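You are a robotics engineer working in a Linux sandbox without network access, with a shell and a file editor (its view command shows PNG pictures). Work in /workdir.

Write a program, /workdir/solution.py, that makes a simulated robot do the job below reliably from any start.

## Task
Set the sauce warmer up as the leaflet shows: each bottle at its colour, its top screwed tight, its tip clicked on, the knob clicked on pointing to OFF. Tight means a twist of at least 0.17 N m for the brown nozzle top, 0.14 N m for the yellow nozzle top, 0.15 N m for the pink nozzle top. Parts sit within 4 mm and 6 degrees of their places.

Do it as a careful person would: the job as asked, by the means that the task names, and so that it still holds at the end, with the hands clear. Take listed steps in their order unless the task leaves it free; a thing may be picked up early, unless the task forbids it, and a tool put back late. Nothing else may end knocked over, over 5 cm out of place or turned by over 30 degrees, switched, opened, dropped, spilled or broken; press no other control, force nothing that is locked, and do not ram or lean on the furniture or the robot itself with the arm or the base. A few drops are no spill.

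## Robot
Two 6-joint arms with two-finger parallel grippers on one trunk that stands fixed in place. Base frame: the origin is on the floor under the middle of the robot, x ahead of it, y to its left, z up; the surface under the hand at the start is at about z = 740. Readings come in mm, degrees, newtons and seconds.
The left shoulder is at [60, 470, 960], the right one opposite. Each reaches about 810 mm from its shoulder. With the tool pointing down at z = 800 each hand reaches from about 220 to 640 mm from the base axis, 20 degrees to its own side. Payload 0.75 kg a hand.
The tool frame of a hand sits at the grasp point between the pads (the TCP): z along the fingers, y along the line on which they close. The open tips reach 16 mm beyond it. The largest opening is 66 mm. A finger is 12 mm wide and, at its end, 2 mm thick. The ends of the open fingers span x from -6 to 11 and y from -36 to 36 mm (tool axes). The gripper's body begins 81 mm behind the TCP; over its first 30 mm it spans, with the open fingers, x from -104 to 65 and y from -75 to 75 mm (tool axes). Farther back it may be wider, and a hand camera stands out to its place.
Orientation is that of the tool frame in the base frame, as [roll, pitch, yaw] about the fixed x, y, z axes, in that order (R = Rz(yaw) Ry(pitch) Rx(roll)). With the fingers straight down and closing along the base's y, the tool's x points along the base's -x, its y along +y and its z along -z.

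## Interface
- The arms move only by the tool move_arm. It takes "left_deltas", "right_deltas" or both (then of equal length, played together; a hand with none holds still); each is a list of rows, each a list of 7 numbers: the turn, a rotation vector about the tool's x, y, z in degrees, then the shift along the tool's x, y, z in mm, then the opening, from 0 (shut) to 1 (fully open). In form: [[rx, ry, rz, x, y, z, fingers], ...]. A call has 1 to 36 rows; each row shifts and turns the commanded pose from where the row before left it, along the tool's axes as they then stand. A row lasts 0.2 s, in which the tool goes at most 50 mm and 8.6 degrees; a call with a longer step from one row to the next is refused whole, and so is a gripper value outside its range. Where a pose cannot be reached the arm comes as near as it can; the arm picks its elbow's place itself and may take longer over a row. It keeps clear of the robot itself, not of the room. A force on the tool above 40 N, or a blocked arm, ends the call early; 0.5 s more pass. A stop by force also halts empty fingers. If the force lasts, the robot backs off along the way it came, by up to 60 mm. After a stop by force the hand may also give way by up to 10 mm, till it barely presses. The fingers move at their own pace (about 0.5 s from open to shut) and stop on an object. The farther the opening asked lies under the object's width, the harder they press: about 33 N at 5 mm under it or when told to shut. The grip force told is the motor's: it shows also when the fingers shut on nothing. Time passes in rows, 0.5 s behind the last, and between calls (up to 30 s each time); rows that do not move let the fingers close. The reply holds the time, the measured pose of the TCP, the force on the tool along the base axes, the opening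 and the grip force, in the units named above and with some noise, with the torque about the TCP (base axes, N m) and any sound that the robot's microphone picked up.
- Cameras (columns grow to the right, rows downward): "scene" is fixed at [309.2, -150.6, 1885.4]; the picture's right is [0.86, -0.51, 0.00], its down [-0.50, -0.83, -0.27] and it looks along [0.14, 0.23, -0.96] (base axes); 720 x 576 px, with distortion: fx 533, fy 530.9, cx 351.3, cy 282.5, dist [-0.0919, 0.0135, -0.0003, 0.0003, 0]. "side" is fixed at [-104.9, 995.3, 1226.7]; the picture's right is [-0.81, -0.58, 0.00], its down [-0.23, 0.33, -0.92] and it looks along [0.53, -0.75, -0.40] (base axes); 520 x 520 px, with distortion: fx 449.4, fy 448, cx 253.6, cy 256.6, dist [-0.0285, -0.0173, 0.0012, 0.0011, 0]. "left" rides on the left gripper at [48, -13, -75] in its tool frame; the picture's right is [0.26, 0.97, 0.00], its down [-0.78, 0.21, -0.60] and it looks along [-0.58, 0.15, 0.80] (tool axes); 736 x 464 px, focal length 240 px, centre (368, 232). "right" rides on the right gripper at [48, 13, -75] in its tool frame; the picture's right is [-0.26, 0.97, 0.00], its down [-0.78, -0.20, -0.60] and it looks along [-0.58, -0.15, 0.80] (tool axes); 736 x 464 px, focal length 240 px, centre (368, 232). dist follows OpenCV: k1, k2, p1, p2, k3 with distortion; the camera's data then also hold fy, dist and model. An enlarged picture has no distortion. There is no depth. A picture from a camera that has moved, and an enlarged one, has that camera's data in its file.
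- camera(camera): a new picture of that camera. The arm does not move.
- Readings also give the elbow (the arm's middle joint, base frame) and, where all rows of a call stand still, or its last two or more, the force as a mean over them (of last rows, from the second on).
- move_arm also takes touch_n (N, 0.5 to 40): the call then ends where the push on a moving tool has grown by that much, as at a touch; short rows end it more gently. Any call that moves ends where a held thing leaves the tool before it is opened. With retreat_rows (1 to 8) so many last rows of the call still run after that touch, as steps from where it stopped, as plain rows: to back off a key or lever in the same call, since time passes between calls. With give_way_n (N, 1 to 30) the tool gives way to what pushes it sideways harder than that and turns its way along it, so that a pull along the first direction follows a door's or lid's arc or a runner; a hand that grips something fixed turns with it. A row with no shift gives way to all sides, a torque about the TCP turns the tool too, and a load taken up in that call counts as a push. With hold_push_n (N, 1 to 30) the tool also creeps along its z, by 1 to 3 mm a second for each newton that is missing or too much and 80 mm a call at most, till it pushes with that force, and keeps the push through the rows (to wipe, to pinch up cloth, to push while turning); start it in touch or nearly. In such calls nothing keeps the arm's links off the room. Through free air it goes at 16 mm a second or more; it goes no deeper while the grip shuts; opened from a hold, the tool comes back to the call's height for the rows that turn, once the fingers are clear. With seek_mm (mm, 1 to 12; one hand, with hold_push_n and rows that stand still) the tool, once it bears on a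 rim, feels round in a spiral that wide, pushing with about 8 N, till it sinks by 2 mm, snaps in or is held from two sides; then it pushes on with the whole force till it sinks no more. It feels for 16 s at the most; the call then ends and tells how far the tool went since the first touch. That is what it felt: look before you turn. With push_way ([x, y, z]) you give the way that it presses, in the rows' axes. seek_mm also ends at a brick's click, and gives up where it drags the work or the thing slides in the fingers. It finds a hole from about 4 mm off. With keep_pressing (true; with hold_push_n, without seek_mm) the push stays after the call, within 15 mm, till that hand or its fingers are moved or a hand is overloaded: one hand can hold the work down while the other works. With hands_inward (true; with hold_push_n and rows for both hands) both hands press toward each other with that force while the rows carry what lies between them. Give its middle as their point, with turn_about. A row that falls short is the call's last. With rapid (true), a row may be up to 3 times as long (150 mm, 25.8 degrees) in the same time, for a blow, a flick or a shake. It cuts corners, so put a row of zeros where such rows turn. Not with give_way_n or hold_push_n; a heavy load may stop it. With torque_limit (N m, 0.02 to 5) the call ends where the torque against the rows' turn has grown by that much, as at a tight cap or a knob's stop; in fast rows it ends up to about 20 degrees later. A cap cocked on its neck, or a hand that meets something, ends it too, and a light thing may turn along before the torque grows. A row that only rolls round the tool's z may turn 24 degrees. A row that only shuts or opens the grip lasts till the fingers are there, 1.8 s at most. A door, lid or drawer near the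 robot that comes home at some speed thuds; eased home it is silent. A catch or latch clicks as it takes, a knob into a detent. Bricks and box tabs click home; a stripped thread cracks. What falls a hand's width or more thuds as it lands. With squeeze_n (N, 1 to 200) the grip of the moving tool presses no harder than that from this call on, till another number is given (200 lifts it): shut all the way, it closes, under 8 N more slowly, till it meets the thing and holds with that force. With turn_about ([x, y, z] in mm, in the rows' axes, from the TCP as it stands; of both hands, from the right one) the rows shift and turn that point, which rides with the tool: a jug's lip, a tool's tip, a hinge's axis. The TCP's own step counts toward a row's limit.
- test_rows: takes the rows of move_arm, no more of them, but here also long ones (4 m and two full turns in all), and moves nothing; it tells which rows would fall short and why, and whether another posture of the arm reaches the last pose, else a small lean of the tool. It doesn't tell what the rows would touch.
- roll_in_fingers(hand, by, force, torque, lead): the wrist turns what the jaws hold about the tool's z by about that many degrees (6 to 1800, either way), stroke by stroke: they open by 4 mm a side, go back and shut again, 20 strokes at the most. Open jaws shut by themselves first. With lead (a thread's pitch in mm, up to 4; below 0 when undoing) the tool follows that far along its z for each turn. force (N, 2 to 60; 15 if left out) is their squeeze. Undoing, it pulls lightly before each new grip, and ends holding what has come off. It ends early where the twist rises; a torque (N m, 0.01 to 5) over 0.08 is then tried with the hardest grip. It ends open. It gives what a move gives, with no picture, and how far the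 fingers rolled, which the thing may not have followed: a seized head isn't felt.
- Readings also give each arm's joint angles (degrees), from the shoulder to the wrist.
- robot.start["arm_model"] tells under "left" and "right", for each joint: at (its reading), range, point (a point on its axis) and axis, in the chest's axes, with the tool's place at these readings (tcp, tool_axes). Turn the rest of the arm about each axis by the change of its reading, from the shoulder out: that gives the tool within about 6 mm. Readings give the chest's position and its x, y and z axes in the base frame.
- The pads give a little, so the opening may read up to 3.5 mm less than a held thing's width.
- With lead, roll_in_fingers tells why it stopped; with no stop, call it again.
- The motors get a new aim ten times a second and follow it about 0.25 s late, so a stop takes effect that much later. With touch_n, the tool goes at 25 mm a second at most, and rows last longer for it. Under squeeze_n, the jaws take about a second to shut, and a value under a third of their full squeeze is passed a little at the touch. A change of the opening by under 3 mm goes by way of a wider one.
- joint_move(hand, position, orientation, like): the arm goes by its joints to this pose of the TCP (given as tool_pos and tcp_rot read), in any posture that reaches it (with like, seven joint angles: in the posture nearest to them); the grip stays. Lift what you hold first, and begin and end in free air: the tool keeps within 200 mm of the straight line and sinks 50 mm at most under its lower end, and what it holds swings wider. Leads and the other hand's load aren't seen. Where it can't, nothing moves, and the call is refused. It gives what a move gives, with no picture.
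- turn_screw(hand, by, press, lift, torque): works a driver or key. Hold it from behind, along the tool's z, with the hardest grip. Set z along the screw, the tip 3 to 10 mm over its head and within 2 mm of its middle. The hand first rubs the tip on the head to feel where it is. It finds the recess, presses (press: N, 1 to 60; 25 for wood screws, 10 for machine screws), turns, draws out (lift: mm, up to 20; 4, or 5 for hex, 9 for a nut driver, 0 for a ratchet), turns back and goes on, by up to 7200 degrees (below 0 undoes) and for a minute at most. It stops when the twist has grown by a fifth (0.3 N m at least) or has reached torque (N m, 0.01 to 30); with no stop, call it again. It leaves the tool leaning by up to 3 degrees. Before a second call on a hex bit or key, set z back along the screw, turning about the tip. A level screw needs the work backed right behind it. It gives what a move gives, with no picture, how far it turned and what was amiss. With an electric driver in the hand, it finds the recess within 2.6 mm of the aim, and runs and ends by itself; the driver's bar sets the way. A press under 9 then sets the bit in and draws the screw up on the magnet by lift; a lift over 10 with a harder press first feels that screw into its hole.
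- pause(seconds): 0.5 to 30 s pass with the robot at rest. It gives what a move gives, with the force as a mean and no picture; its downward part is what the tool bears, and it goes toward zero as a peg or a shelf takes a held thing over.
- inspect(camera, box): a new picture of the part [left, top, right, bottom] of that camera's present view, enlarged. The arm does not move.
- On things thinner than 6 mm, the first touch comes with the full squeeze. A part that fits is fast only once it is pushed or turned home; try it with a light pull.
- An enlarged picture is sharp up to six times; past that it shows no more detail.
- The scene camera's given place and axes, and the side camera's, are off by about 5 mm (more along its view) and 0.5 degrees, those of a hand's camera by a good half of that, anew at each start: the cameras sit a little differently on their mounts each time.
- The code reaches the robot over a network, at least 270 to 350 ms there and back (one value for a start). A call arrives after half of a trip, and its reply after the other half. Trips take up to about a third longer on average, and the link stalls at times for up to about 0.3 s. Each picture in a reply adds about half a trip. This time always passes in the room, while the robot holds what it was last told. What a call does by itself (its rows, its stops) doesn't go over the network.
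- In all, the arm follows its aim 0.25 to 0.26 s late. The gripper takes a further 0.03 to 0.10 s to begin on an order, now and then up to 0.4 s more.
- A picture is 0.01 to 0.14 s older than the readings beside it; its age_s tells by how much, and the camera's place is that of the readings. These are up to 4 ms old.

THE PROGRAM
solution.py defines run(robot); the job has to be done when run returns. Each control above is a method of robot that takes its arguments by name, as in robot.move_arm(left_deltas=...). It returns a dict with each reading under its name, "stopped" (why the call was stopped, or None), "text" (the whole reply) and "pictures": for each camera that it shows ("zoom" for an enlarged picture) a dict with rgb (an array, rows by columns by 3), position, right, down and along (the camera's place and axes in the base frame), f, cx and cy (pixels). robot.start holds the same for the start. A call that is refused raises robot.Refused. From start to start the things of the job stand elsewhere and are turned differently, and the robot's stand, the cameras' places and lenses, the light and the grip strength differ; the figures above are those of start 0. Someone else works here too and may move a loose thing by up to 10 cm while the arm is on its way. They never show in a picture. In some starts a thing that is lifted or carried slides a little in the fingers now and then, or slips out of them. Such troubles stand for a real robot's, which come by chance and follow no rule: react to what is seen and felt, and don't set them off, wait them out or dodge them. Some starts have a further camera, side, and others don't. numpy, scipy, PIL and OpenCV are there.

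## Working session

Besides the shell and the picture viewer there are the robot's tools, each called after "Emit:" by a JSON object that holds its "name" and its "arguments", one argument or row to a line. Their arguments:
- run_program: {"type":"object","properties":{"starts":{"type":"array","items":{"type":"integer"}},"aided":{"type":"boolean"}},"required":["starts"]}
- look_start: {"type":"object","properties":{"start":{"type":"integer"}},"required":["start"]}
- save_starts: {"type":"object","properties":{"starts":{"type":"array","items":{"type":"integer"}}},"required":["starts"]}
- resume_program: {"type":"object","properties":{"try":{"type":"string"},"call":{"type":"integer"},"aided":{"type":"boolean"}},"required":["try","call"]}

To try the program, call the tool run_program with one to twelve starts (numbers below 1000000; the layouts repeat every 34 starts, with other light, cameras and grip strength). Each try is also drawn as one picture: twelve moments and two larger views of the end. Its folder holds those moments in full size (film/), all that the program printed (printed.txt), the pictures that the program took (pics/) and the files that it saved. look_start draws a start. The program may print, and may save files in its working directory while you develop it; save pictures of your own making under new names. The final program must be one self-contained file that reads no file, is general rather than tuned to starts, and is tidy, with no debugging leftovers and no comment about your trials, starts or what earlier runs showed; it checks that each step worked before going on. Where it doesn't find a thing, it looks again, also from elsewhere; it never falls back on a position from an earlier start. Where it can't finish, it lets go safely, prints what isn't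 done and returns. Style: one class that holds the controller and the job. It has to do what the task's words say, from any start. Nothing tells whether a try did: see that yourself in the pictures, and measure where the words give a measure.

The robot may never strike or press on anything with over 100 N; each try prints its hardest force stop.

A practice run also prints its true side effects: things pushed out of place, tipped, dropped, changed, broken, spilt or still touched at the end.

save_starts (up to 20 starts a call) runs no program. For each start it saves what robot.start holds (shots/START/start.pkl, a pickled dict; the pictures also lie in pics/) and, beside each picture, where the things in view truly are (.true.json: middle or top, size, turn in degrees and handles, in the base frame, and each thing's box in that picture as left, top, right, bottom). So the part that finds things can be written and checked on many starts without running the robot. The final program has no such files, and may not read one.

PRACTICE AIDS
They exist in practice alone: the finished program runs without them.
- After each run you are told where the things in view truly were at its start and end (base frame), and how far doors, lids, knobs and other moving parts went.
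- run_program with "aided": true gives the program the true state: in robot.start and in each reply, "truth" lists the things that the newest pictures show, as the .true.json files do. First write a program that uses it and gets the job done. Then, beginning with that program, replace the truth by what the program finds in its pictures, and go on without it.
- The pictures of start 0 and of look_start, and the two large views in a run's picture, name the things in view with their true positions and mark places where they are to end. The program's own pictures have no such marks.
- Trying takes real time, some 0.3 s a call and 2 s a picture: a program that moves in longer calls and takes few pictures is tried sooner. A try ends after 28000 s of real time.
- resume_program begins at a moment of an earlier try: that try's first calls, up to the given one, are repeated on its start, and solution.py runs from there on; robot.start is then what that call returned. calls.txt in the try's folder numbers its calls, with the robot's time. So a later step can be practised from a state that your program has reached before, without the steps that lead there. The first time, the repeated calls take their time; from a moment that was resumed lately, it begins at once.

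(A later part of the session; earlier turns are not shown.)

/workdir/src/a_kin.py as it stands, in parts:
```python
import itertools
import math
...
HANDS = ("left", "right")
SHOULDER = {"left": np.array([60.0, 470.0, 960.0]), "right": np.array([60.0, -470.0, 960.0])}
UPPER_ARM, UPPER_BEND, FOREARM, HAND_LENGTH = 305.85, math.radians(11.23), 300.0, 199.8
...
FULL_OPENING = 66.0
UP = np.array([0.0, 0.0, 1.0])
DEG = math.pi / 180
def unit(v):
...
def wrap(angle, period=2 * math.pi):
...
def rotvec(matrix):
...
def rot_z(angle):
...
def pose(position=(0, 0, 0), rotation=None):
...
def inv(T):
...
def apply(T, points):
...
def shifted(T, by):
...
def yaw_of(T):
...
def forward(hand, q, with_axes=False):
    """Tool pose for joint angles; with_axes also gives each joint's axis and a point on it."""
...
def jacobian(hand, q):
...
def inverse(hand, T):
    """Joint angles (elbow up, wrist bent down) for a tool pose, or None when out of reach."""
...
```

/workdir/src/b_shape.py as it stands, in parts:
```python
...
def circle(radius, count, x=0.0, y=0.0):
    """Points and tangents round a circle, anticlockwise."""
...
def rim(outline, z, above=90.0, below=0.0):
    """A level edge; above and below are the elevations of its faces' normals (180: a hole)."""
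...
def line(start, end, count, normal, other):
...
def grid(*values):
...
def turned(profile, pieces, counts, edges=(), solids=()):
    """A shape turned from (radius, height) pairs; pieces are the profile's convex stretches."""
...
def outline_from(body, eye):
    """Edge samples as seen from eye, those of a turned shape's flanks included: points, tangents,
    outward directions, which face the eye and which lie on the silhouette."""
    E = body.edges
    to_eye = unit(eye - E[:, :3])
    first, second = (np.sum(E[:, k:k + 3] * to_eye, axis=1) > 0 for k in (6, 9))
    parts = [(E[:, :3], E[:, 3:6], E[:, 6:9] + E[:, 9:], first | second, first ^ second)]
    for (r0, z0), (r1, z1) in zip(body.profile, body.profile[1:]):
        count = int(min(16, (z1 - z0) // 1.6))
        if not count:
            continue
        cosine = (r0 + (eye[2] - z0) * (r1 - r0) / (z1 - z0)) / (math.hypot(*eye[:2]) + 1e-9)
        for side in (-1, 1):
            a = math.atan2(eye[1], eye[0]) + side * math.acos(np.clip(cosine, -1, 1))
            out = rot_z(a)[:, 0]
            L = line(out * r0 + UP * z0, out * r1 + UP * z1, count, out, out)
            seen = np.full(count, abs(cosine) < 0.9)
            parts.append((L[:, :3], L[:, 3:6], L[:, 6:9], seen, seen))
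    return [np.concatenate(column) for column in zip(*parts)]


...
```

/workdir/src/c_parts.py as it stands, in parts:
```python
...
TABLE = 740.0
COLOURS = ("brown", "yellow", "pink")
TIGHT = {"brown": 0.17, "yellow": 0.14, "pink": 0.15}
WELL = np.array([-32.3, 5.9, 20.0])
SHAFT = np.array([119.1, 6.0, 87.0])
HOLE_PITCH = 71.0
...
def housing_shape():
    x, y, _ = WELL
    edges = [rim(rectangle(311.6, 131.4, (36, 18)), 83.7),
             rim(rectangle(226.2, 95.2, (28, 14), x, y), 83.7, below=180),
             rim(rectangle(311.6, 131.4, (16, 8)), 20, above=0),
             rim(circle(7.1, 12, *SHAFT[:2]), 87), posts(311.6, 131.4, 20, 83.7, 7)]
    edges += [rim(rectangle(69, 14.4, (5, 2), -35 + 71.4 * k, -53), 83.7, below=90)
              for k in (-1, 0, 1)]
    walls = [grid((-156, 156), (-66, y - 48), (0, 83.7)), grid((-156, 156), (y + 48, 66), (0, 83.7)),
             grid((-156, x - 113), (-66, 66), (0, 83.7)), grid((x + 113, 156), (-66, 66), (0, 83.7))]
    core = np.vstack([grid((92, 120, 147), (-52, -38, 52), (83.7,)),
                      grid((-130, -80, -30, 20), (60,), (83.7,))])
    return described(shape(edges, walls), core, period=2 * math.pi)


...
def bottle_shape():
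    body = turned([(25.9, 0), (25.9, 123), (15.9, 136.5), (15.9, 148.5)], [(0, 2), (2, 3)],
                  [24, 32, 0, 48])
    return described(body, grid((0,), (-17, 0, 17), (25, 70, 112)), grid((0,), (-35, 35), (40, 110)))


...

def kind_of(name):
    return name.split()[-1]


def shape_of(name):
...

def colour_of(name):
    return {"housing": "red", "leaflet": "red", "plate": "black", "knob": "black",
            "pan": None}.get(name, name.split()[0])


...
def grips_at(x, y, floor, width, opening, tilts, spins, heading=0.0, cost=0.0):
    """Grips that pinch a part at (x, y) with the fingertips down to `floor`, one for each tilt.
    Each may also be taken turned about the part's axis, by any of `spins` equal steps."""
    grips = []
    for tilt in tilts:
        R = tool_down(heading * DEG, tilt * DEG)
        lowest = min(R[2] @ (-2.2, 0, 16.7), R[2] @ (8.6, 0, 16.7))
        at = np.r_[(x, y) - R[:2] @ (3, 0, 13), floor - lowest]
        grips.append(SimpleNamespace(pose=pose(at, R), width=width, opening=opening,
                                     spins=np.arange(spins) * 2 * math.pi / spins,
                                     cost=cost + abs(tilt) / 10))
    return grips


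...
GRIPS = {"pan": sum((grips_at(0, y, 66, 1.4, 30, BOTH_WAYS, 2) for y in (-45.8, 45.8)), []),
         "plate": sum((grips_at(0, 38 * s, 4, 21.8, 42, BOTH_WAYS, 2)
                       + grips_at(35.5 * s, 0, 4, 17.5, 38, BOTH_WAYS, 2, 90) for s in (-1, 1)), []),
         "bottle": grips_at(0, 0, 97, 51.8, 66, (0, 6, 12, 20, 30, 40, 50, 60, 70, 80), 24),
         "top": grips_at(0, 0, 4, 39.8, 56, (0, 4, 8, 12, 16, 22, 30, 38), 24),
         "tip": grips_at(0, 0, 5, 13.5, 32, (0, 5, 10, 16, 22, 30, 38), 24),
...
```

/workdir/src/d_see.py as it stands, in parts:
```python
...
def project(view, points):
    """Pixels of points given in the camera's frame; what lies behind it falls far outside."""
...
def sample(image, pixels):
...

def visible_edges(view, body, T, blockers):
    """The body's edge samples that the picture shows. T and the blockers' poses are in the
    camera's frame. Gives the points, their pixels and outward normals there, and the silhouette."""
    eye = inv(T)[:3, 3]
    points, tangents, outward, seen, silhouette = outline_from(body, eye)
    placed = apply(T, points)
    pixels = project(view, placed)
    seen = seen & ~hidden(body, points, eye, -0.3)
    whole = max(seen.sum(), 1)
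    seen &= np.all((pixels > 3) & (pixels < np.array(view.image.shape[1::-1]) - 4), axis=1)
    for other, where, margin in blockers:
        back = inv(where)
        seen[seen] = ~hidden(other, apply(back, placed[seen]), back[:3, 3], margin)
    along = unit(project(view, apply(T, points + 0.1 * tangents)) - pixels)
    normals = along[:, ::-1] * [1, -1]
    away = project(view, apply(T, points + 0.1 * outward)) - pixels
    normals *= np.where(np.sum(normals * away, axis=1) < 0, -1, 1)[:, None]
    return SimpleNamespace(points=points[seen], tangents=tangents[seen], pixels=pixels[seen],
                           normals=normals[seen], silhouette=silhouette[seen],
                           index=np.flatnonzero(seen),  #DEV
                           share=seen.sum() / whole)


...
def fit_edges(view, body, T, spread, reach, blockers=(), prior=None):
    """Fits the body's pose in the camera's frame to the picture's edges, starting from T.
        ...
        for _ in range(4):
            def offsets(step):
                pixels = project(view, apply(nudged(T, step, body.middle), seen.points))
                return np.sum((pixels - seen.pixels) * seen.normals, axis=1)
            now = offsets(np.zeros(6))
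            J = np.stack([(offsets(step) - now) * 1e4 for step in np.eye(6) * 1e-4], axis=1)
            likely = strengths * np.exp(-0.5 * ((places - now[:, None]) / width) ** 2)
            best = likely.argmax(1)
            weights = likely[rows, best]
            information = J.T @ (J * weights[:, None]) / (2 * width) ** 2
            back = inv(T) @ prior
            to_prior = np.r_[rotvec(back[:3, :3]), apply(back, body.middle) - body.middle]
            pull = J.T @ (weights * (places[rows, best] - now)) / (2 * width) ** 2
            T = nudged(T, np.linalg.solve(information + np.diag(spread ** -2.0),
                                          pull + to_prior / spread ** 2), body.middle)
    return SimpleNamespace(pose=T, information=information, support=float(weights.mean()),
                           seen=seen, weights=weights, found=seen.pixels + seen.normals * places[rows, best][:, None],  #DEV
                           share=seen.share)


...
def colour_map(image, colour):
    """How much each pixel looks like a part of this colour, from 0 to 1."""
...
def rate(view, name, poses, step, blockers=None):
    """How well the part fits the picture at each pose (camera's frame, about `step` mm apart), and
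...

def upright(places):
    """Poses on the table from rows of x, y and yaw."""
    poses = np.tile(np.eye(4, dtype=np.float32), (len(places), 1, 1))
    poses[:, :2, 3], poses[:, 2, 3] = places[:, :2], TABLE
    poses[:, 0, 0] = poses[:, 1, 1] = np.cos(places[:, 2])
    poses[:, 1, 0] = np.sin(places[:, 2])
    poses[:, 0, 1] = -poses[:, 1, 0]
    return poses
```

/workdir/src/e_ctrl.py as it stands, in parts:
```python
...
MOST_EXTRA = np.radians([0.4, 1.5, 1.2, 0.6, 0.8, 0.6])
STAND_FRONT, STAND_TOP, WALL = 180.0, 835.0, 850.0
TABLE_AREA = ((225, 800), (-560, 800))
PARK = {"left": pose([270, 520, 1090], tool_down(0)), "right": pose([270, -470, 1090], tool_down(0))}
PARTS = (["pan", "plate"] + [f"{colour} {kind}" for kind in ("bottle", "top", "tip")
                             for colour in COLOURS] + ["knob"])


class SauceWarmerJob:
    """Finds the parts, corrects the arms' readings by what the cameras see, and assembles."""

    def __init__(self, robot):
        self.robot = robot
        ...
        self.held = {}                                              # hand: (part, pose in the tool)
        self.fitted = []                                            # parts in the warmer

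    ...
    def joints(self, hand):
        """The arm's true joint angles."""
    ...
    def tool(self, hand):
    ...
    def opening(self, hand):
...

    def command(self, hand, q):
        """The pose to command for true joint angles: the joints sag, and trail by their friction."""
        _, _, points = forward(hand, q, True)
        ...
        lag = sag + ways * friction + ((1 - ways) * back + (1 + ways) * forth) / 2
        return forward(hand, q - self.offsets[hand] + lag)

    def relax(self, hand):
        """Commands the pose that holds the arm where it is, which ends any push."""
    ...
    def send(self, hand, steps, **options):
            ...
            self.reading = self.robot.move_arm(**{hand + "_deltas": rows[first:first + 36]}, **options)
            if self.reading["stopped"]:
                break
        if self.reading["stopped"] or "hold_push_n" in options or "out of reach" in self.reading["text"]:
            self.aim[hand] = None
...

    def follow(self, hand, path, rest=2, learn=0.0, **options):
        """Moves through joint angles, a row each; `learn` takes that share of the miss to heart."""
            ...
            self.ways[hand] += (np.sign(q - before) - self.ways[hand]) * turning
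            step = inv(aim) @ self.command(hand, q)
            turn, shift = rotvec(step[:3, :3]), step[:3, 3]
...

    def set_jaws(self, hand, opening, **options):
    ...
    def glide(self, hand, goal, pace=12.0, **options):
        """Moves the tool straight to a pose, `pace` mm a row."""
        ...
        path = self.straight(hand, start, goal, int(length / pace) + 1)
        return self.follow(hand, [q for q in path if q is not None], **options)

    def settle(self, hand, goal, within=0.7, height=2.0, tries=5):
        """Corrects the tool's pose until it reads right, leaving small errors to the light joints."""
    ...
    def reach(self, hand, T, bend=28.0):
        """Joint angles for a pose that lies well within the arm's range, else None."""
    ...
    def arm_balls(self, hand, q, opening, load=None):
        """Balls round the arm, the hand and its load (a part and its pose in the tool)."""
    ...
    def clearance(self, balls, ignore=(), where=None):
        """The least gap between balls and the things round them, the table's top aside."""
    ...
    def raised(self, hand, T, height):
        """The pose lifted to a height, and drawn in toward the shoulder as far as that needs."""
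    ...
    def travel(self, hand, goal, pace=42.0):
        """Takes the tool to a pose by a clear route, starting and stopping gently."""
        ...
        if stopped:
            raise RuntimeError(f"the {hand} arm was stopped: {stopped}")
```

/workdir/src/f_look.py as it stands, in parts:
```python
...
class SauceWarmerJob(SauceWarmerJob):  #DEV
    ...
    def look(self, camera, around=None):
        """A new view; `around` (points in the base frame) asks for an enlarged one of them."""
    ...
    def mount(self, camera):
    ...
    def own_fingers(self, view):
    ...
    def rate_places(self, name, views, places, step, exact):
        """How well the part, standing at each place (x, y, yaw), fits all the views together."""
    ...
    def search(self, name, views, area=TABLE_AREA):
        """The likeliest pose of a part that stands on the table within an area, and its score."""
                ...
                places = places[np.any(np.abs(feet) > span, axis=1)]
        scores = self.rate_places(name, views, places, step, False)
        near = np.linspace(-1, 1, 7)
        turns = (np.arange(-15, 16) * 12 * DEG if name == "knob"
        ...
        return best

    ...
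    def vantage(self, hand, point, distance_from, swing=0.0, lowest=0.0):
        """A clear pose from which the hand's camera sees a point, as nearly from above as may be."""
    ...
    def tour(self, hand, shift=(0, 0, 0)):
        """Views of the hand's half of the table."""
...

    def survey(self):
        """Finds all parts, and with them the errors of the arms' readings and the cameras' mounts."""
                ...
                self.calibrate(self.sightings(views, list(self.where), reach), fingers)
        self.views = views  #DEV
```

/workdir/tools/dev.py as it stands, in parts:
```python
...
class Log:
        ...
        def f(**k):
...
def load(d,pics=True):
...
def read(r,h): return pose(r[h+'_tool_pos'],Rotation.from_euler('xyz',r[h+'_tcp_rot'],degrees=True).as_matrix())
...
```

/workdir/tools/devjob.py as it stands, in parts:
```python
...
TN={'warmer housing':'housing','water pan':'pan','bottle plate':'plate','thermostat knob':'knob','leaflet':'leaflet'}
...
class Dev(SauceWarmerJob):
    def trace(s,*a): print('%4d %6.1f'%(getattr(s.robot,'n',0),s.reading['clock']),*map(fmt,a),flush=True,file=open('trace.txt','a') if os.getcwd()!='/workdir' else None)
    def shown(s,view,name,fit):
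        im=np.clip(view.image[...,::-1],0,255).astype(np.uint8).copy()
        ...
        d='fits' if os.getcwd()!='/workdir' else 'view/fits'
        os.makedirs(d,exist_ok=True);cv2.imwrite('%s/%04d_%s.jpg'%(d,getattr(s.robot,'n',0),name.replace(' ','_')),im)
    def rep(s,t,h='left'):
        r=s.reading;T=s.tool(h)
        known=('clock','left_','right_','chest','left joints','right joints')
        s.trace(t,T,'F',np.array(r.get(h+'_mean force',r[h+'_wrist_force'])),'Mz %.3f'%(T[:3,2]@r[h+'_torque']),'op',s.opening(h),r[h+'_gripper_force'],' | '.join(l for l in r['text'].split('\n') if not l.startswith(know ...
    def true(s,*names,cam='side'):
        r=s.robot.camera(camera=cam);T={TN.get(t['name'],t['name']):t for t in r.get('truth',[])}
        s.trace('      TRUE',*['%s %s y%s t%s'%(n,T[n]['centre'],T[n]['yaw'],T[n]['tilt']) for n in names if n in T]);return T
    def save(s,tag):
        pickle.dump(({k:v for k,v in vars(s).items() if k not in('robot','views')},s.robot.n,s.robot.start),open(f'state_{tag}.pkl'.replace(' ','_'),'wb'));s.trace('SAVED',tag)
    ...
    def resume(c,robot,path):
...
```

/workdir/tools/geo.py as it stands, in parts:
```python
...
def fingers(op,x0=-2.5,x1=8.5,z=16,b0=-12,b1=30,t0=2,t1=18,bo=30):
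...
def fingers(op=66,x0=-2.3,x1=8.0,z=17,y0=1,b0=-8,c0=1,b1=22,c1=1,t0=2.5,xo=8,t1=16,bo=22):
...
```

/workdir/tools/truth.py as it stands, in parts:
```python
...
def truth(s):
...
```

View /workdir/view/m.png

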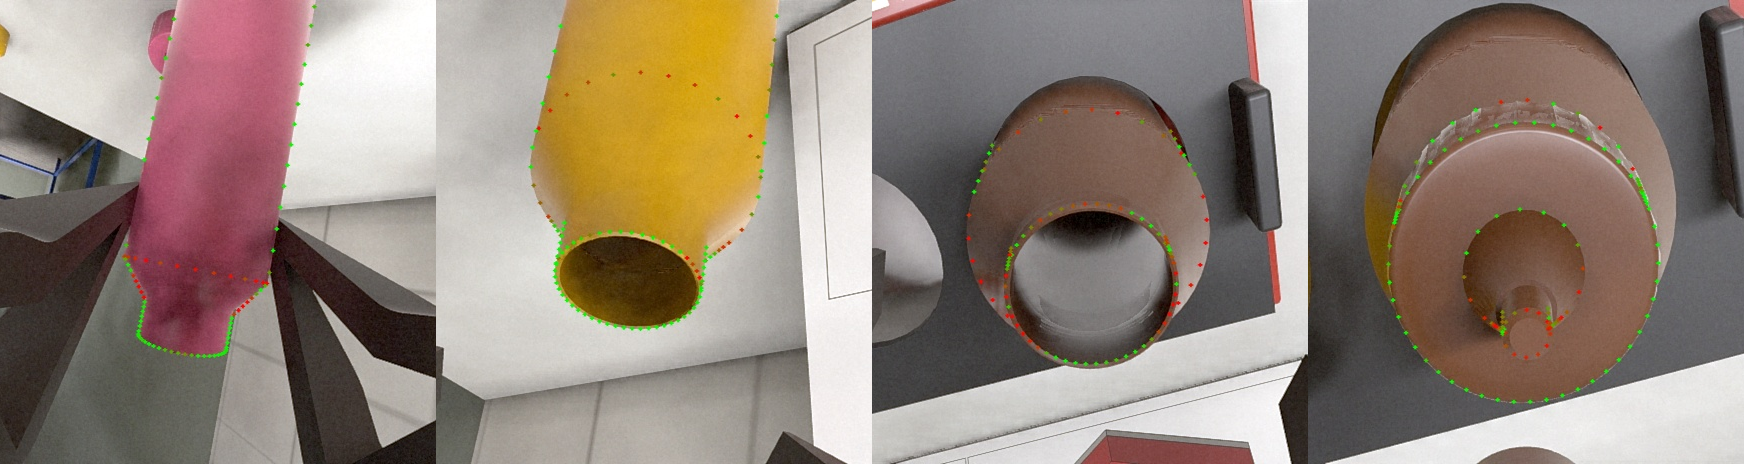

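```bash
cd /workdir && python3 - <<'E'
s=open('src/b_shape.py').read()
s=s.replace('''    parts = [(E[:, :3], E[:, 3:6], E[:, 6:9] + E[:, 9:], first | second, first ^ second)]
''','''    alike = np.sum(E[:, 6:9] * E[:, 9:], axis=1)
    shows = np.where((alike > 0.8) & (alike < 0.9999), first ^ second, first | second)
    parts = [(E[:, :3], E[:, 3:6], E[:, 6:9] + E[:, 9:], shows, first ^ second)]
''').replace("outward directions, which face the eye and which lie on the silhouette.","outward directions, which of them show (a rounded edge only in outline) and which are outline.")
open('src/b_shape.py','w').write(s)

s=open('src/c_parts.py').read()
s=s.replace('''    body = turned([(25.9, 0), (25.9, 123), (15.9, 136.5), (15.9, 148.5)], [(0, 2), (2, 3)],
                  [24, 32, 0, 48])''','''    body = turned([(25.9, 0), (25.9, 120), (24.3, 127), (16.2, 137), (16.2, 148.6)],
                  [(0, 3), (3, 4)], [24, 32, 48, 0, 40], [rim(circle(14.8, 40), 148.6, below=180)])''')
s=s.replace("rim(circle(7.1, 12, *SHAFT[:2]), 87), posts","rim(circle(7.1, 16, *SHAFT[:2]), 87), posts")
s=s.replace('''def kind_of(name):''','''# For each kind: what it sits in, where, and how deep it goes in before it rests.
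SEATS = {"pan": ("housing", WELL, 63.7), "plate": ("pan", (0, 0, 74.5), 8.5),
         "bottle": ("plate", (0, 0, -70.5), 82.7), "top": ("{} bottle", (0, 0, 142.9), 5.7),
         "tip": ("{} top", (0, 0, 32.3), 9.2), "knob": ("housing", SHAFT, 8.4)}
THREAD_TURN, THREAD_DEPTH = 720 * DEG, 6.0


def kind_of(name):''')
s=s.replace('''def colour_of(name):''','''def holder_of(name):
    return SEATS[kind_of(name)][0].format(name.split()[0])


def colour_of(name):''')
s=s.replace("R[:2] @ (3, 0, 13)","R[:2] @ (2, 0, 13)")
open('src/c_parts.py','w').write(s)

s=open('src/d_see.py').read()
s=s.replace('''    along = unit(project(view, apply(T, points + 0.1 * tangents)) - pixels)
''','''    along = unit(project(view, apply(T, points + 0.1 * tangents)) - pixels)
    lengths = np.linalg.norm(np.cross(tangents, unit(eye - points)), axis=1)
''').replace("silhouette=silhouette[seen],\n","silhouette=silhouette[seen], lengths=lengths[seen],\n")
s=s.replace("            weights = likely[rows, best]\n","            weights = likely[rows, best] * seen.lengths\n")
s=s.replace("support=float(weights.mean()),","support=weights.sum() / seen.lengths.sum(),").replace("seen=seen, weights=weights,","seen=seen, weights=weights / seen.lengths,")
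s=s.replace('''def upright(places):''','''def fit_part(view, name, T, spread, blockers):
    """Fits a part that lies within about twice `spread` of T, from the starts that look best."""
    body = shape_of(name)
    steps = np.random.default_rng(0).normal(size=(2001, 6)) * spread
    steps[1000] = 0
    poses = np.tile(np.eye(4), (len(steps), 1, 1))
    poses[:, :3, :3] = Rotation.from_rotvec(steps[:, :3]).as_matrix()
    poses[:, :3, 3] = body.middle + steps[:, 3:] - poses[:, :3, :3] @ body.middle
    poses = T @ poses
    step = spread[3:].max() / 3
    starts = np.argsort(-rate(view, name, poses, step, blockers)[0])[[0, 1, 3, 8]]
    fits = [fit_edges(view, body, poses[k], spread, 1 + step, blockers, T) for k in (1000, *starts)]
    return max(fits, key=lambda fit: fit.support
               - 0.01 * np.sum((step_to(fit.pose, T, body.middle) / spread) ** 2))


def upright(places):''')
s=s.replace('''            back = inv(T) @ prior
            to_prior = np.r_[rotvec(back[:3, :3]), apply(back, body.middle) - body.middle]
''','''            to_prior = step_to(T, prior, body.middle)
''')
s=s.replace('''def visible_edges(''','''def step_to(T, other, about):
    """The step that nudges T onto another pose."""
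    change = inv(T) @ other
    return np.r_[rotvec(change[:3, :3]), apply(change, about) - about]


def visible_edges(''')
open('src/d_see.py','w').write(s)

s=open('src/e_ctrl.py').read()
s=s.replace("STAND_FRONT, STAND_TOP","YIELD = np.radians([0, 0.4, 0.3, 4.0, 1.4, 0]) / 1000        # a joint's give under 1 N mm\nSTAND_FRONT, STAND_TOP",1)
s=s.replace('''    def command(self, hand, q):
        """The pose to command for true joint angles: the joints sag, and trail by their friction."""''','''    def command(self, hand, q, push=0.0):
        """The pose to command for true joint angles and a downward push (N): the joints sag, trail
        by their friction and give under the load."""''')
s=s.replace("        return forward(hand, q - self.offsets[hand] + lag)","        return forward(hand, q - self.offsets[hand] + lag - push * YIELD * jacobian(hand, q)[2])")
s=s.replace("def follow(self, hand, path, rest=2, learn=0.0, **options):","def follow(self, hand, path, rest=2, learn=0.0, push=0.0, **options):")
s=s.replace("inv(aim) @ self.command(hand, q)","inv(aim) @ self.command(hand, q, push)")
s=s.replace('''            if self.reading["stopped"]:
                break
''','''            self.heard += " ".join(line for line in self.reading["text"].splitlines()
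                                   if line.startswith("heard"))
            self.noted(hand)  #DEV
            if self.reading["stopped"]:
                break
''')
s=s.replace('''        self.fitted = []  ''','''        self.heard = ""                                             # the sounds since last cleared
        self.holes = {}                                             # colour: its hole, from -1 to 1
        self.ruled_out = []                                         # (part, place where it isn't)
        self.fitted = []  ''')
s=s.replace('''        return self.follow(hand, [q for q in path if q is not None], **options)''','''        stopped = self.follow(hand, [q for q in path if q is not None], **options)
        if stopped:
            raise RuntimeError(f"the {hand} arm was {stopped}")''').replace("arm was stopped: {stopped}","arm was {stopped}")
open('src/e_ctrl.py','w').write(s)

s=open('src/f_look.py').read()
s=s.replace('''        scores = self.rate_places(name, views, places, step, False)
''','''        for other, place in self.ruled_out:
            if other == name:
                places = places[np.linalg.norm(places[:, :2] - place[:2], axis=1) > 2.5 * step]
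        scores = self.rate_places(name, views, places, step, False)
''')
s=s.replace('''        self.views = views  #DEV''','''        self.read_labels(views)
        self.views = views  #DEV''')
s=s.replace('''    def survey(self):''','''    def read_labels(self, views):
        """Gives each colour the hole behind its label."""
        tones = np.zeros((3, 3))
        for view, hole in itertools.product(views, (-1, 0, 1)):
            label = grid(-35 + HOLE_PITCH * hole + np.arange(-30, 31, 4), (-57, -53, -49), (83.7,))
            pixels = project(view, apply(inv(self.eye(view)) @ self.where["housing"], label))[None]
            tones[hole + 1] += [np.mean(colour_map(sample(view.image, pixels), colour)
                                        * sample(view.free, pixels)) for colour in COLOURS]
        order = max(itertools.permutations(range(3)), key=lambda holes: tones[holes, range(3)].sum())
        self.holes = {colour: hole - 1 for colour, hole in zip(COLOURS, order)}
        self.trace("labels", tones, self.holes)  #DEV

    def survey(self):''')
open('src/f_look.py','w').write(s)
E
cat > src/g_hand.py <<'E'
from f_look import *  #DEV
class SauceWarmerJob(SauceWarmerJob):  #DEV

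    # ------------------------------------------------------------------ measuring from close by
    def measure(self, hand, name, reach=4.0, lean=0.5, rise=1.5, around=None):
        """Fits a part near where it is thought to be, in a close view. Gives its pose, or None."""
        body = shape_of(name)
        if around is None:
            around = apply(self.where[name], body.corners + 2 * reach * np.sign(body.corners))
        view = self.look(hand, around)
        eye, blockers = self.eye(view), self.blockers(view, name)
        turn = reach / body.radius if body.period else 1e-3
        spread = np.array([lean * DEG, lean * DEG, turn, reach, reach, rise])
        yaws = np.arange(4) * 45 * DEG if name == "knob" else [0]
        fit = max((fit_part(view, name, inv(eye) @ self.where[name] @ pose(rotation=rot_z(yaw)),
                            spread, blockers) for yaw in yaws), key=lambda f: f.support)
        self.shown(view, name, fit, inv(eye) @ self.where[name], spread, blockers)  #DEV
        T = eye @ (pointing(view, fit.pose) if name == "knob" else fit.pose)
        self.trace("measure", name, fit.support, fit.share, T, (T - self.where[name])[:3, 3], tone(view, name, fit.pose))  #DEV
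        return T if fit.support > 0.42 and fit.share > 0.08 else None

    def measure_held(self, hand):
        """Finds anew how the part lies in the fingers."""
        name, grip = self.held[hand]
        body = shape_of(name)
        view = self.look(hand, apply(self.tool(hand) @ grip, body.corners + 8 * np.sign(body.corners)))
        for size in (2.0, 6.0):
            spread = np.array([DEG, DEG, DEG if body.period else 1e-4, 1, 1, 1]) * size
            fit = fit_part(view, name, inv(self.mount(hand)) @ grip, spread, self.own_fingers(view))
            if fit.support > 0.6:
                break
        self.shown(view, name + " held", fit, inv(self.mount(hand)) @ grip, spread, self.own_fingers(view))  #DEV
        change = inv(grip) @ self.mount(hand) @ fit.pose  #DEV
        self.trace("held", name, fit.support, fit.share, grip[:3, :3] @ change[:3, 3], grip[:3, :3] @ rotvec(change[:3, :3]) / DEG, self.opening(hand))  #DEV
        if fit.support < 0.4:
            raise RuntimeError(f"the {name} isn't seen in the {hand} hand")
        self.held[hand] = (name, self.mount(hand) @ fit.pose)

    def find(self, name, hand=None):
        """Looks for a part again: round its last place if a hand is there, then everywhere."""
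        last = self.where.pop(name, None)
        if hand and last is not None:
            views = []
            for swing in (-40, 40):
                self.travel(hand, self.vantage(hand, last[:3, 3], 220, swing * DEG, 960))
                views.append(self.look(hand))
            score, T = self.search(name, views, [(v - 130, v + 130) for v in last[:2, 3]])
            if score > 0.33:
                self.where[name] = T
                return
        for shift in ((0, 0, 0), (-45, 0, -25)):
            views = self.tour("right", shift) + self.tour("left", shift)
            self.travel("left", PARK["left"])
            score, T = self.search(name, views + [self.look("scene")])
            if score > 0.25:
                self.where[name] = T
                return
        raise RuntimeError(f"the {name} is nowhere to be seen")

    # ------------------------------------------------------------------ choosing grips
    def stance_cost(self, hand, T, opening, ignore):
        """How awkward a pose of the tool is; infinite where it is out of reach or has no room."""
        q = self.reach(hand, T, 20)
        if q is None or self.reach(hand, shifted(T, 18 * UP), 12) is None:
            return np.inf
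        balls = self.arm_balls(hand, q, opening)
        thick = balls[balls[:, 3] > 9]
        gap = min(self.clearance(balls, ignore), np.min(thick[:, 2] - thick[:, 3]) - TABLE)
        if gap < 2:
            return np.inf
        return (12 / gap + max(0, 42 - (q[2] - UPPER_BEND) / DEG) / 12
                + (q[5] / 2) ** 2 + (q[3] / 1.5) ** 2)

    def stances(self, name, T, ignore=()):
        """For a part at a pose: a function that gives what each spin of a hand's grip costs."""
        @functools.cache
        def costs(hand, number):
            grip = GRIPS[kind_of(name)][number]
            return np.array([self.stance_cost(hand, T @ P, grip.opening, (name, *ignore))
                             for P in grip.poses])
        costs.pose = T
        return costs

    @staticmethod
    def plan(name, start, goal, hands=HANDS):
        """The best hand and grip to take a part from one pose to another (both given by stances)."""
        period = shape_of(name).period
        best = SimpleNamespace(cost=np.inf)
        for (number, grip), hand in itertools.product(enumerate(GRIPS[kind_of(name)]), hands):
            if grip.cost + start(hand, number).min() >= best.cost:
                continue
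            costs = grip.cost + np.add.outer(start(hand, number), goal(hand, number))
            if period:
                costs[np.abs(wrap(np.subtract.outer(grip.spins, grip.spins), period)) > 0.01] = np.inf
            i, j = np.unravel_index(costs.argmin(), costs.shape)
            if costs[i, j] < best.cost:
                best = SimpleNamespace(cost=costs[i, j], hand=hand, grip=grip, take=grip.poses[i],
                                       goal=goal.pose @ grip.poses[j] @ inv(grip.poses[i]), final=False)
        return best

    def free_spots(self, name, hands, count=5, avoid=None):
        """Poses on the table with room for a part and the hand round it, handy for these hands."""
        body = shape_of(name)
        spots = grid(np.arange(250 + body.radius, 600, 20), np.arange(-400, 660, 20), (TABLE,))
        far = np.max([np.abs(np.linalg.norm((spots - SHOULDER[hand])[:, :2], axis=1) - 400)
                      for hand in hands], axis=0)
        spots, far = spots[far < 260], far[far < 260]
        room = np.array([self.clearance(np.c_[spot + np.outer((10, 50, 110), UP),
                                              (body.radius + 10, 40, 60)], (name,)) for spot in spots])
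        costs = np.where(room > 4, np.maximum(far, 125) - 2 * np.minimum(room, 35), np.inf)
        if avoid is not None:
            costs[np.linalg.norm(spots - avoid, axis=1) < 150] = np.inf
        found = []
        while len(found) < count and costs.min() < np.inf:
            found.append(pose(spots[costs.argmin()]))
            costs[np.linalg.norm(spots - found[-1][:3, 3], axis=1) < 50] = np.inf
        return found

    def plan_relay(self, name, start, goal, avoid=None):
        """The best way to a free spot from which the part can go on to its goal."""
        period = shape_of(name).period
        best = SimpleNamespace(cost=np.inf)
        takers, givers = ([hand for hand in HANDS if self.plan(name, end, end, [hand]).cost < np.inf]
                          for end in (start, goal))
        for first, second in itertools.product(takers, givers):
            for spot, yaw in itertools.product(self.free_spots(name, (first, second), 3, avoid),
                                               np.arange(0, period or 0.1, 30 * DEG)):
                between = self.stances(name, spot @ pose(rotation=rot_z(yaw)))
                plan = self.plan(name, start, between, [first])
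                if plan.cost < best.cost:
                    plan.cost += self.plan(name, between, goal, [second]).cost
                    best = min(best, plan, key=lambda p: p.cost)
        return best

    # ------------------------------------------------------------------ taking and setting down
    def hover(self, hand, name, T):
        """The tool's pose T, lifted clear of a part."""
        return self.raised(hand, T, apply(self.where[name], shape_of(name).corners)[:, 2].max() + 48)

    def pick(self, name, plan):
        """Takes a part up as planned. Gives False, without touching it, if it stands elsewhere."""
        hand, body = plan.hand, shape_of(name)
        self.jaws[hand] = FULL_OPENING
        self.travel(hand, self.hover(hand, name, self.where[name] @ plan.take))
        before, seen = self.where[name], self.measure(hand, name)
        if seen is None:
            self.ruled_out.append((name, before[:3, 3]))
            self.find(name, hand)
            return False
        self.where[name] = pose(seen[:3, 3], before[:3, :3] @ rot_z(yaw_of(inv(before) @ seen)))
        T = self.where[name] @ plan.take
        if (abs(yaw_of(inv(before) @ seen)) > 20 * DEG
                or self.stance_cost(hand, T, plan.grip.opening, (name, holder_of(name))) == np.inf):
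            return False
        self.jaws[hand] = plan.grip.opening
        above = self.raised(hand, T, max(T[2, 3] + 18, seen[2, 3] + min(body.height, 26) + 10))
        self.glide(hand, above)
        self.settle(hand, above, 2.0, 5.0)
        self.glide(hand, T, 6, learn=0.5)
        self.settle(hand, T, 1.3, 2.0, 3)
        self.set_jaws(hand, 0)
        self.trace("shut", self.opening(hand), self.reading[hand + "_gripper_force"], (self.tool(hand) - T)[:3, 3])  #DEV
        self.held[hand] = (name, inv(self.tool(hand)) @ self.where.pop(name))
        if abs(self.opening(hand) + 1 - plan.grip.width) > 4:
            self.let_go(hand, plan.grip.opening)
            return False
        self.glide(hand, self.raised(hand, T, T[2, 3] + 20), 6)
        self.measure_held(hand)
        return True

    def let_go(self, hand, opening):
        """Opens the fingers and lifts them clear."""
        name, grip = self.held.pop(hand)
        T = self.tool(hand)
        self.where[name] = T @ grip
        self.set_jaws(hand, opening)
        self.glide(hand, self.raised(hand, T, T[2, 3] + 18), 6, rest=0)
        self.glide(hand, self.hover(hand, name, T))
        self.jaws[hand] = FULL_OPENING

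    def set_down(self, hand, spot, opening):
        """Stands the held part on the table."""
        name = self.held[hand][0]
        self.travel(hand, shifted(spot, 22 * UP) @ inv(self.held[hand][1]), 30)
        self.measure_held(hand)
        T = spot @ inv(self.held[hand][1])
        self.glide(hand, shifted(T, 8 * UP), 5)
        self.settle(hand, shifted(T, 8 * UP), 3, 4)
        self.glide(hand, shifted(T, -3 * UP), 3)
        self.trace("set down", (self.tool(hand) - T)[:3, 3])  #DEV
        self.relax(hand)
        self.let_go(hand, opening)
        self.where[name] = pose([*self.where[name][:2, 3], TABLE], spot[:3, :3])
E
cat > src/h_job.py <<'E'
from g_hand import *  #DEV
class SauceWarmerJob(SauceWarmerJob):  #DEV

    # ------------------------------------------------------------------ fitting the parts
    def seat(self, name, where=None):
        """Where a part belongs, upright under the mouth of what holds it."""
        _, at, depth = SEATS[kind_of(name)]
        holder = (where or self.where)[holder_of(name)]
        hole = HOLE_PITCH * self.holes[colour_of(name)] if kind_of(name) == "bottle" else 0
        return pose(apply(holder, np.add(at, (hole, 0, depth))) - depth * UP, rot_z(yaw_of(holder)))

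    def goal_stances(self, name, where=None):
        return self.stances(name, self.seat(name, where),
                            ("pan", "plate") if kind_of(name) == "plate" else ())

    def fetch(self, name):
        """Takes a part in a grip that serves to fit it, by way of a free spot where that helps."""
        relayed = False
        for _ in range(8):
            if name not in self.where:
                self.find(name)
            start, goal = self.stances(name, self.where[name]), self.goal_stances(name)
            plan = self.plan(name, start, goal)
            plan.final = True
            if plan.cost > (30 if relayed else 7):
                plan = min(plan, self.plan_relay(name, start, goal), key=lambda p: p.cost - 2 * p.final)
            self.trace("plan", name, plan.cost, *([plan.hand, plan.final, plan.take, plan.goal] if plan.cost < np.inf else []))  #DEV
            if plan.cost == np.inf:
                raise RuntimeError(f"no hand can get at the {name} or its place")
            if self.pick(name, plan):
                if plan.final:
                    return plan
                self.set_down(plan.hand, plan.goal, plan.grip.opening)
                relayed = True
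        raise RuntimeError(f"the {name} could not be picked up")

    def insert(self, hand, name, goal):
        """Lowers the held part into its seat, trying round about where it lands on the rim."""
        depth = SEATS[kind_of(name)][2]
        probe = min(depth, 14)
        feet = shape_of(name).corners * [1, 1, 0]
        for offset in TRIALS:
            T = shifted(goal, offset) @ inv(self.held[hand][1])
            above = shifted(T, (depth + 5) * UP)
            self.glide(hand, above, 5, learn=0.5)
            self.settle(hand, above, 0.7, 3.0)
            self.heard = ""
            self.glide(hand, shifted(T, (depth - probe - 4) * UP), 2.5)
            self.measure_held(hand)
            placed = self.tool(hand) @ self.held[hand][1]
            sunk = goal[2, 3] + depth - apply(placed, feet)[:, 2].max()
            self.rep(f"probe sunk {sunk:.1f} of {probe} off {(placed - goal)[:2, 3]}", hand)  #DEV
            if sunk > 0.5 * probe or "snap" in self.heard:
                break
            self.glide(hand, shifted(self.tool(hand), (max(sunk, 0) + 7) * UP), 4, rest=0)
        else:
            raise RuntimeError(f"the {name} doesn't go in")
        if depth > probe:
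            T = pose([*placed[:2, 3], goal[2, 3]], goal[:3, :3]) @ inv(self.held[hand][1])
            self.glide(hand, shifted(T, -4 * UP), 5)
            self.rep(f"home {(self.tool(hand) - T)[:3, 3]}", hand)  #DEV

    def click(self, hand, name):
        """Presses the held part down until it snaps on."""
        q = self.joints(hand)
        for push in (6, 11, 16, 21):
            if "snap" in self.heard:
                return
            self.follow(hand, [q], push=push)
            self.rep(f"click {push}", hand)  #DEV
        if "snap" not in self.heard:
            raise RuntimeError(f"the {name} doesn't click on")

    def plan_stroke(self, name):
        """The hand, and its poses in a top's frame, for a long clockwise stroke with little tilt."""
        best = (0, None, None)
        for grip, hand in itertools.product(GRIPS["top"], HANDS):
            out = self.where[name][:3, 3] - SHOULDER[hand]
            headings = math.atan2(out[1], out[0]) - yaw_of(self.where[name]) - np.arange(-20, 21) * TWIST
            poses = [pose(rotation=rot_z(heading)) @ grip.poses[0] for heading in headings]
            clear = [self.stance_cost(hand, self.where[name] @ P, grip.opening, (name, holder_of(name)))
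                     < np.inf and self.reach(hand, self.where[name] @ P, 26) is not None for P in poses]
            for good, run in itertools.groupby(zip(clear, poses), lambda pair: pair[0]):
                run = [P for _, P in run]
                worth = good * (len(run) - 3) / (1 + 2 * grip.cost)
                if worth > best[0]:
                    best = (worth, hand, run)
        if not best[0]:
            raise RuntimeError(f"no hand can turn the {name}")
        return best[1:]

    def screw(self, name):
        """Turns a top home, pressing down so that its bottle stands firm, until the twist is met."""
        hand, stroke = self.plan_stroke(name)
        twist = TIGHT[colour_of(name)] + TWIST_MARGIN
        self.trace("stroke", hand, len(stroke), stroke[0])  #DEV
        self.jaws[hand] = 52
        self.travel(hand, self.hover(hand, name, self.where[name] @ stroke[0]))
        start, met = self.where[name], 0
        while self.turned[name] < 2.2 * THREAD_TURN:
            def path_from(turned):
                sinking = np.minimum((turned + TWIST * np.arange(len(stroke))) / THREAD_TURN, 1)
                return [inverse(hand, shifted(start, -THREAD_DEPTH * share * UP) @ P)
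                        for share, P in zip(sinking, stroke)]
            path = path_from(self.turned[name])
            self.glide(hand, forward(hand, path[0]), 6, learn=0.5)
            self.settle(hand, forward(hand, path[0]), 1.3, 1.5, 3)
            self.set_jaws(hand, 0)
            if abs(self.opening(hand) - 39) > 3:
                raise RuntimeError(f"the fingers missed the {name}")
            ahead = (self.turned[name] + len(stroke) * TWIST) / THREAD_TURN
            push = float(np.interp(ahead, (0.9, 0.95, 1.5, 2), (6, 16, 16, 22)))
            self.ways[hand][1:3] = 1
            self.follow(hand, [self.joints(hand)], push=push)
            self.rep(f"pressed {push:.0f}", hand)  #DEV
            stopped = self.follow(hand, path[1:], push=push, torque_limit=twist)
            self.rep("turned", hand)  #DEV
            reached = int(np.argmin([abs(q[5] - self.joints(hand)[5]) for q in path]))
            self.turned[name] += max(reached, 1) * TWIST
            met += "torque" in (stopped or "") and self.turned[name] > 0.9 * THREAD_TURN
            self.trace("total", self.turned[name] / DEG, met)  #DEV
            self.relax(hand)
            self.set_jaws(hand, 52)
            if met == 2:
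                self.where[name] = shifted(start, -THREAD_DEPTH * UP)
                self.glide(hand, self.hover(hand, name, self.tool(hand)), 8)
                return hand
            lowered = shifted(start, -THREAD_DEPTH * min(self.turned[name] / THREAD_TURN, 1) * UP)
            self.follow(hand, [inverse(hand, shifted(lowered, 2 * UP) @ P) for P in stroke[reached::-1]])
        raise RuntimeError(f"the {name} doesn't get tight")

    def check_seated(self, hand, name, goal):
        """Looks whether a part sits at its goal, and notes where it is."""
        self.where[name] = goal
        self.set_jaws(hand, FULL_OPENING)
        seen = self.measure(hand, name, 2.5, 1.5, 2.5)
        if seen is None:
            del self.where[name]
            raise RuntimeError(f"the {name} isn't seen in its place")
        self.where[name] = seen
        body = shape_of(name)
        off = apply(seen, body.corners) - apply(goal, body.corners)
        self.trace("seated", name, off.mean(0), off[:, 2].max(), yaw_of(inv(goal) @ seen) / DEG)  #DEV
        if (np.linalg.norm(off.mean(0)[:2]) > 5 or off[:, 2].max() > 4.5
                or abs(yaw_of(inv(goal) @ seen)) > 5 * DEG):
            raise RuntimeError(f"the {name} doesn't sit right")
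        top = body.height * UP
        self.where[name] = pose(apply(seen, top) - top, rot_z(yaw_of(seen)))

    def look_at_seat(self, hand, name):
        """Measures again what a part goes into, as far as the hand's camera sees it."""
        holder, depth = holder_of(name), SEATS[kind_of(name)][2]
        around = apply(self.seat(name), grid((-70, 70), (-70, 70), (depth,))) if name == "knob" else None
        seen = self.measure(hand, holder, 2.0, 0.4, 1.2, around)
        if seen is not None:
            self.where[holder] = seen
        return seen is not None

    def fit(self, name):
        """One step of the leaflet: fetches a part, puts it in its place and makes it fast."""
        kind = kind_of(name)
        if name == "pan":
            self.travel("left", self.vantage("left", self.seat(name)[:3, 3], 170, -40 * DEG))
            self.look_at_seat("left", name)
        plan = self.fetch(name)
        hand, spin = plan.hand, inv(self.seat(name)) @ plan.goal
        T = plan.goal @ inv(self.held[hand][1])
        self.travel(hand, self.raised(hand, T, T[2, 3] + SEATS[kind][2] + LOOK_GAP[kind]), 30)
        if kind not in ("pan", "plate"):
            self.look_at_seat(hand, name)
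        self.measure_held(hand)
        self.insert(hand, name, self.seat(name) @ spin)
        if kind in ("tip", "knob"):
            self.click(hand, name)
        self.relax(hand)
        self.let_go(hand, min(plan.grip.opening, plan.grip.width + 14))
        self.check_seated(hand, name, self.seat(name))
        if kind == "top":
            self.turned[name] = 0.0
            self.save("on " + name)  #DEV
            hand = self.screw(name)
            self.check_seated(hand, name, shifted(self.seat(name), -THREAD_DEPTH * UP))
        self.fitted.append(name)

    def work(self):
        if not self.where:
            self.survey()
            self.save("survey")  #DEV
        for name in PARTS:
            if name not in self.fitted:
                self.fit(name)
                self.save(name)  #DEV
E
python3 - <<'E'
s=open('/workdir/src/c_parts.py').read()
s=s.replace('''        grips.append(SimpleNamespace(pose=pose(at, R), width=width, opening=opening,
                                     spins=np.arange(spins) * 2 * math.pi / spins,
                                     cost=cost + abs(tilt) / 10))''','''        angles = np.arange(spins) * 2 * math.pi / spins
        grips.append(SimpleNamespace(poses=[pose(rotation=rot_z(a)) @ pose(at, R) for a in angles],
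                                     spins=angles, width=width, opening=opening,
                                     cost=cost + abs(tilt) / 10))''')
s=s.replace('"top": grips_at(0, 0, 4,','"top": grips_at(0, 0, 5,')
open('/workdir/src/c_parts.py','w').write(s)
s=open('/workdir/src/a_kin.py').read()
s=s.replace("import itertools","import functools\nimport itertools");open('/workdir/src/a_kin.py','w').write(s)
s=open('/workdir/src/e_ctrl.py').read()
s=s.replace('''

class SauceWarmerJob:''','''
LOOK_GAP = {"pan": 22, "plate": 25, "bottle": 20, "top": 70, "tip": 45, "knob": 50}
TRIALS = [np.zeros(3)] + [rot_z(k * 137.5 * DEG)[:, 0] * 1.1 * math.sqrt(k + 1) for k in range(12)]
TWIST, TWIST_MARGIN = 7.5 * DEG, 0.07                         # a row of a stroke; N m over tight


class SauceWarmerJob:''',1).replace('["knob"])\n\nLOOK','["knob"])\nLOOK')
s=s.replace('''        self.fitted = []  ''','''        self.turned = {}                                            # top on its bottle: its turn
        self.fitted = []  ''')
open('/workdir/src/e_ctrl.py','w').write(s)
s=open('/workdir/src/d_see.py').read()
s=s.replace('''def upright(places):''','''def pointing(view, T):
    """The knob's pose, turned round if its white mark lies on the other half of the bar."""
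    mark = grid((-0.6, 0.6), (5, 7, 9, 11), (26,))
    ahead, behind = (sample(view.image, project(view, apply(T, mark * [1, s, 1]))[None]).mean()
                     for s in (1, -1))
    return T if ahead > behind else T @ pose(rotation=rot_z(math.pi))


def tone(view, name, T):  #DEV
    colours = sample(view.image, project(view, apply(T, np.vstack([shape_of(name).core, [[0, 0, 0]]])))[None])  #DEV
    return np.array([colour_map(colours, c).mean() for c in COLOURS])  #DEV
def upright(places):''')
open('/workdir/src/d_see.py','w').write(s)
s=open('/workdir/tools/devjob.py').read()
s=s.replace("def shown(s,view,name,fit):","def shown(s,view,name,fit,T0=None,spread=None,blockers=()):")
s=s.replace("""name.replace(' ','_')),im)
""","""name.replace(' ','_')),im)
        v={k:x for k,x in vars(view).items() if k not in('layers','image','free')}
        pickle.dump(dict(view=v,png=cv2.imencode('.png',np.clip(view.image*s.white[view.camera]+.5,0,255).astype(np.uint8))[1],white=s.white[view.camera],name=name,T0=T0,spread=spread,blockers=blockers,pose=fit.pose,support=fit.support,eye=s.eye(view)),open('%s/%04d_%s.pkl'%(d,getattr(s.robot,'n',0),name.replace(' ','_')),'wb'))
    def noted(s,h):
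        known=('clock','left_','right_','chest','left joints','right joints','stops so far')
        x=[l[:200] for l in s.reading['text'].split('\\n') if not l.startswith(known)]
        if x: s.trace('   NOTE',*x)
""")
s=s.replace(""",' | '.join(l for l in r['text'].split('\\n') if not l.startswith(known)))""",")")
s+='''
def main(robot,state=None):
    import traceback
    j=Dev.resume(robot,'/workdir/runs/'+state) if state else Dev(Log(robot));t=time.time()
    try: j.work()
    except Exception as e:
        j.trace('FAILED',traceback.format_exc());print('FAILED',repr(e)[:200])
    print('fitted',len(j.fitted),'real %.0f cpu %.0f'%(time.time()-t,time.process_time()))
'''
open('/workdir/tools/devjob.py','w').write(s)
E
cat > tools/plancheck.py <<'E'
import sys; sys.path.insert(0,'/workdir/tools')
from devjob import *
from truth import truth,start
def world(s):
    j=Dev(SimpleNamespace(start=start(s)));j.holes=dict(zip(COLOURS,(-1,0,1)))
    for t in truth(s).values():
        n=TN[t['name']];j.where[n]=pose([*t['centre'][:2],740],rot_z(t['yaw']*DEG if shape_of(n).period else 0))
    return j
tl=lambda P:round(math.acos(min(1,-P[2,2]))/DEG)
if __name__=='__main__':
  for s in map(int,sys.argv[1:]):
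    j=world(s);out=[];t=time.time()
    for n in PARTS:
        tag=n[0]+kind_of(n)[:2]
        if n not in j.where: out.append(tag+':?');j.where[n]=j.seat(n);continue
        a,b=j.stances(n,j.where[n]),j.goal_stances(n)
        p=j.plan(n,a,b);p.final=True
        if p.cost>7: p=min(p,j.plan_relay(n,a,b),key=lambda p:p.cost-2*p.final)
        if p.cost==np.inf: out.append(tag+':NO'+('take' if j.plan(n,a,a).cost==np.inf else '')+('give' if j.plan(n,b,b).cost==np.inf else ''))
        else: out.append('%s%s%d/%.0f'%('' if p.final else '>',p.hand[0],tl(p.take),p.cost))
        j.where[n]=j.seat(n)
        if kind_of(n)=='top':
            try: h,st=j.plan_stroke(n);out[-1]+='(%d,%d)'%(tl(st[0]),(len(st)-1)*7.5) if tl(st[0]) or len(st)<41 else ''
            except RuntimeError: out[-1]+='(NO)'
            j.where[n]=shifted(j.where[n],-6*UP)
    print(s,*out,'%.0fs'%(time.time()-t),flush=True)
E
(python3 tools/plancheck.py $(seq 0 16) > /tmp/a.txt 2>&1 & python3 tools/plancheck.py $(seq 17 33) > /tmp/b.txt 2>&1; wait); cat /tmp/a.txt /tmp/b.txt
```

```text
0 l0/5 l0/1 >r20/5 l40/7 >r0/2 >r8/3 l8/3 >r0/2 l0/2 >r0/2 l5/2 >l0/10 11s
1 l0/5 l0/1 >r6/3 l40/6 >r20/5 l12/4 l30/5 >r0/2 >r30/6 l10/3 l0/2 l24/8 11s
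2 l0/5 l0/1 >r6/2 l30/6 r50/8 l0/2 >r0/3 l30/6(8,135) >r0/2 >r0/2 l10/3 r32/8 12s
3 l0/4 l0/1 >r30/5 >r6/3 r30/6 >r0/3 >r0/2 r38/7(12,135) >r38/9 >r0/2 l16/3 r16/8 15s
Traceback (most recent call last):
  File "/workdir/tools/plancheck.py", line 18, in <module>
    if p.cost>7: p=min(p,j.plan_relay(n,a,b),key=lambda p:p.cost-2*p.final)
                   ~~~^^^^^^^^^^^^^^^^^^^^^^^^^^^^^^^^^^^^^^^^^^^^^^^^^^^^^
  File "/workdir/tools/plancheck.py", line 18, in <lambda>
    if p.cost>7: p=min(p,j.plan_relay(n,a,b),key=lambda p:p.cost-2*p.final)
                                                                   ^^^^^^^
AttributeError: 'types.SimpleNamespace' object has no attribute 'final'
17 l0/5 l0/1 >r50/12 l40/7 >r6/3 l16/3 l4/2 >r0/3 >r0/2 l38/5 l0/2 >r0/9 10s
Traceback (most recent call last):
  File "/workdir/tools/plancheck.py", line 18, in <module>
    if p.cost>7: p=min(p,j.plan_relay(n,a,b),key=lambda p:p.cost-2*p.final)
                   ~~~^^^^^^^^^^^^^^^^^^^^^^^^^^^^^^^^^^^^^^^^^^^^^^^^^^^^^
  File "/workdir/tools/plancheck.py", line 18, in <lambda>
    if p.cost>7: p=min(p,j.plan_relay(n,a,b),key=lambda p:p.cost-2*p.final)
                                                                   ^^^^^^^
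AttributeError: 'types.SimpleNamespace' object has no attribute 'final'
```

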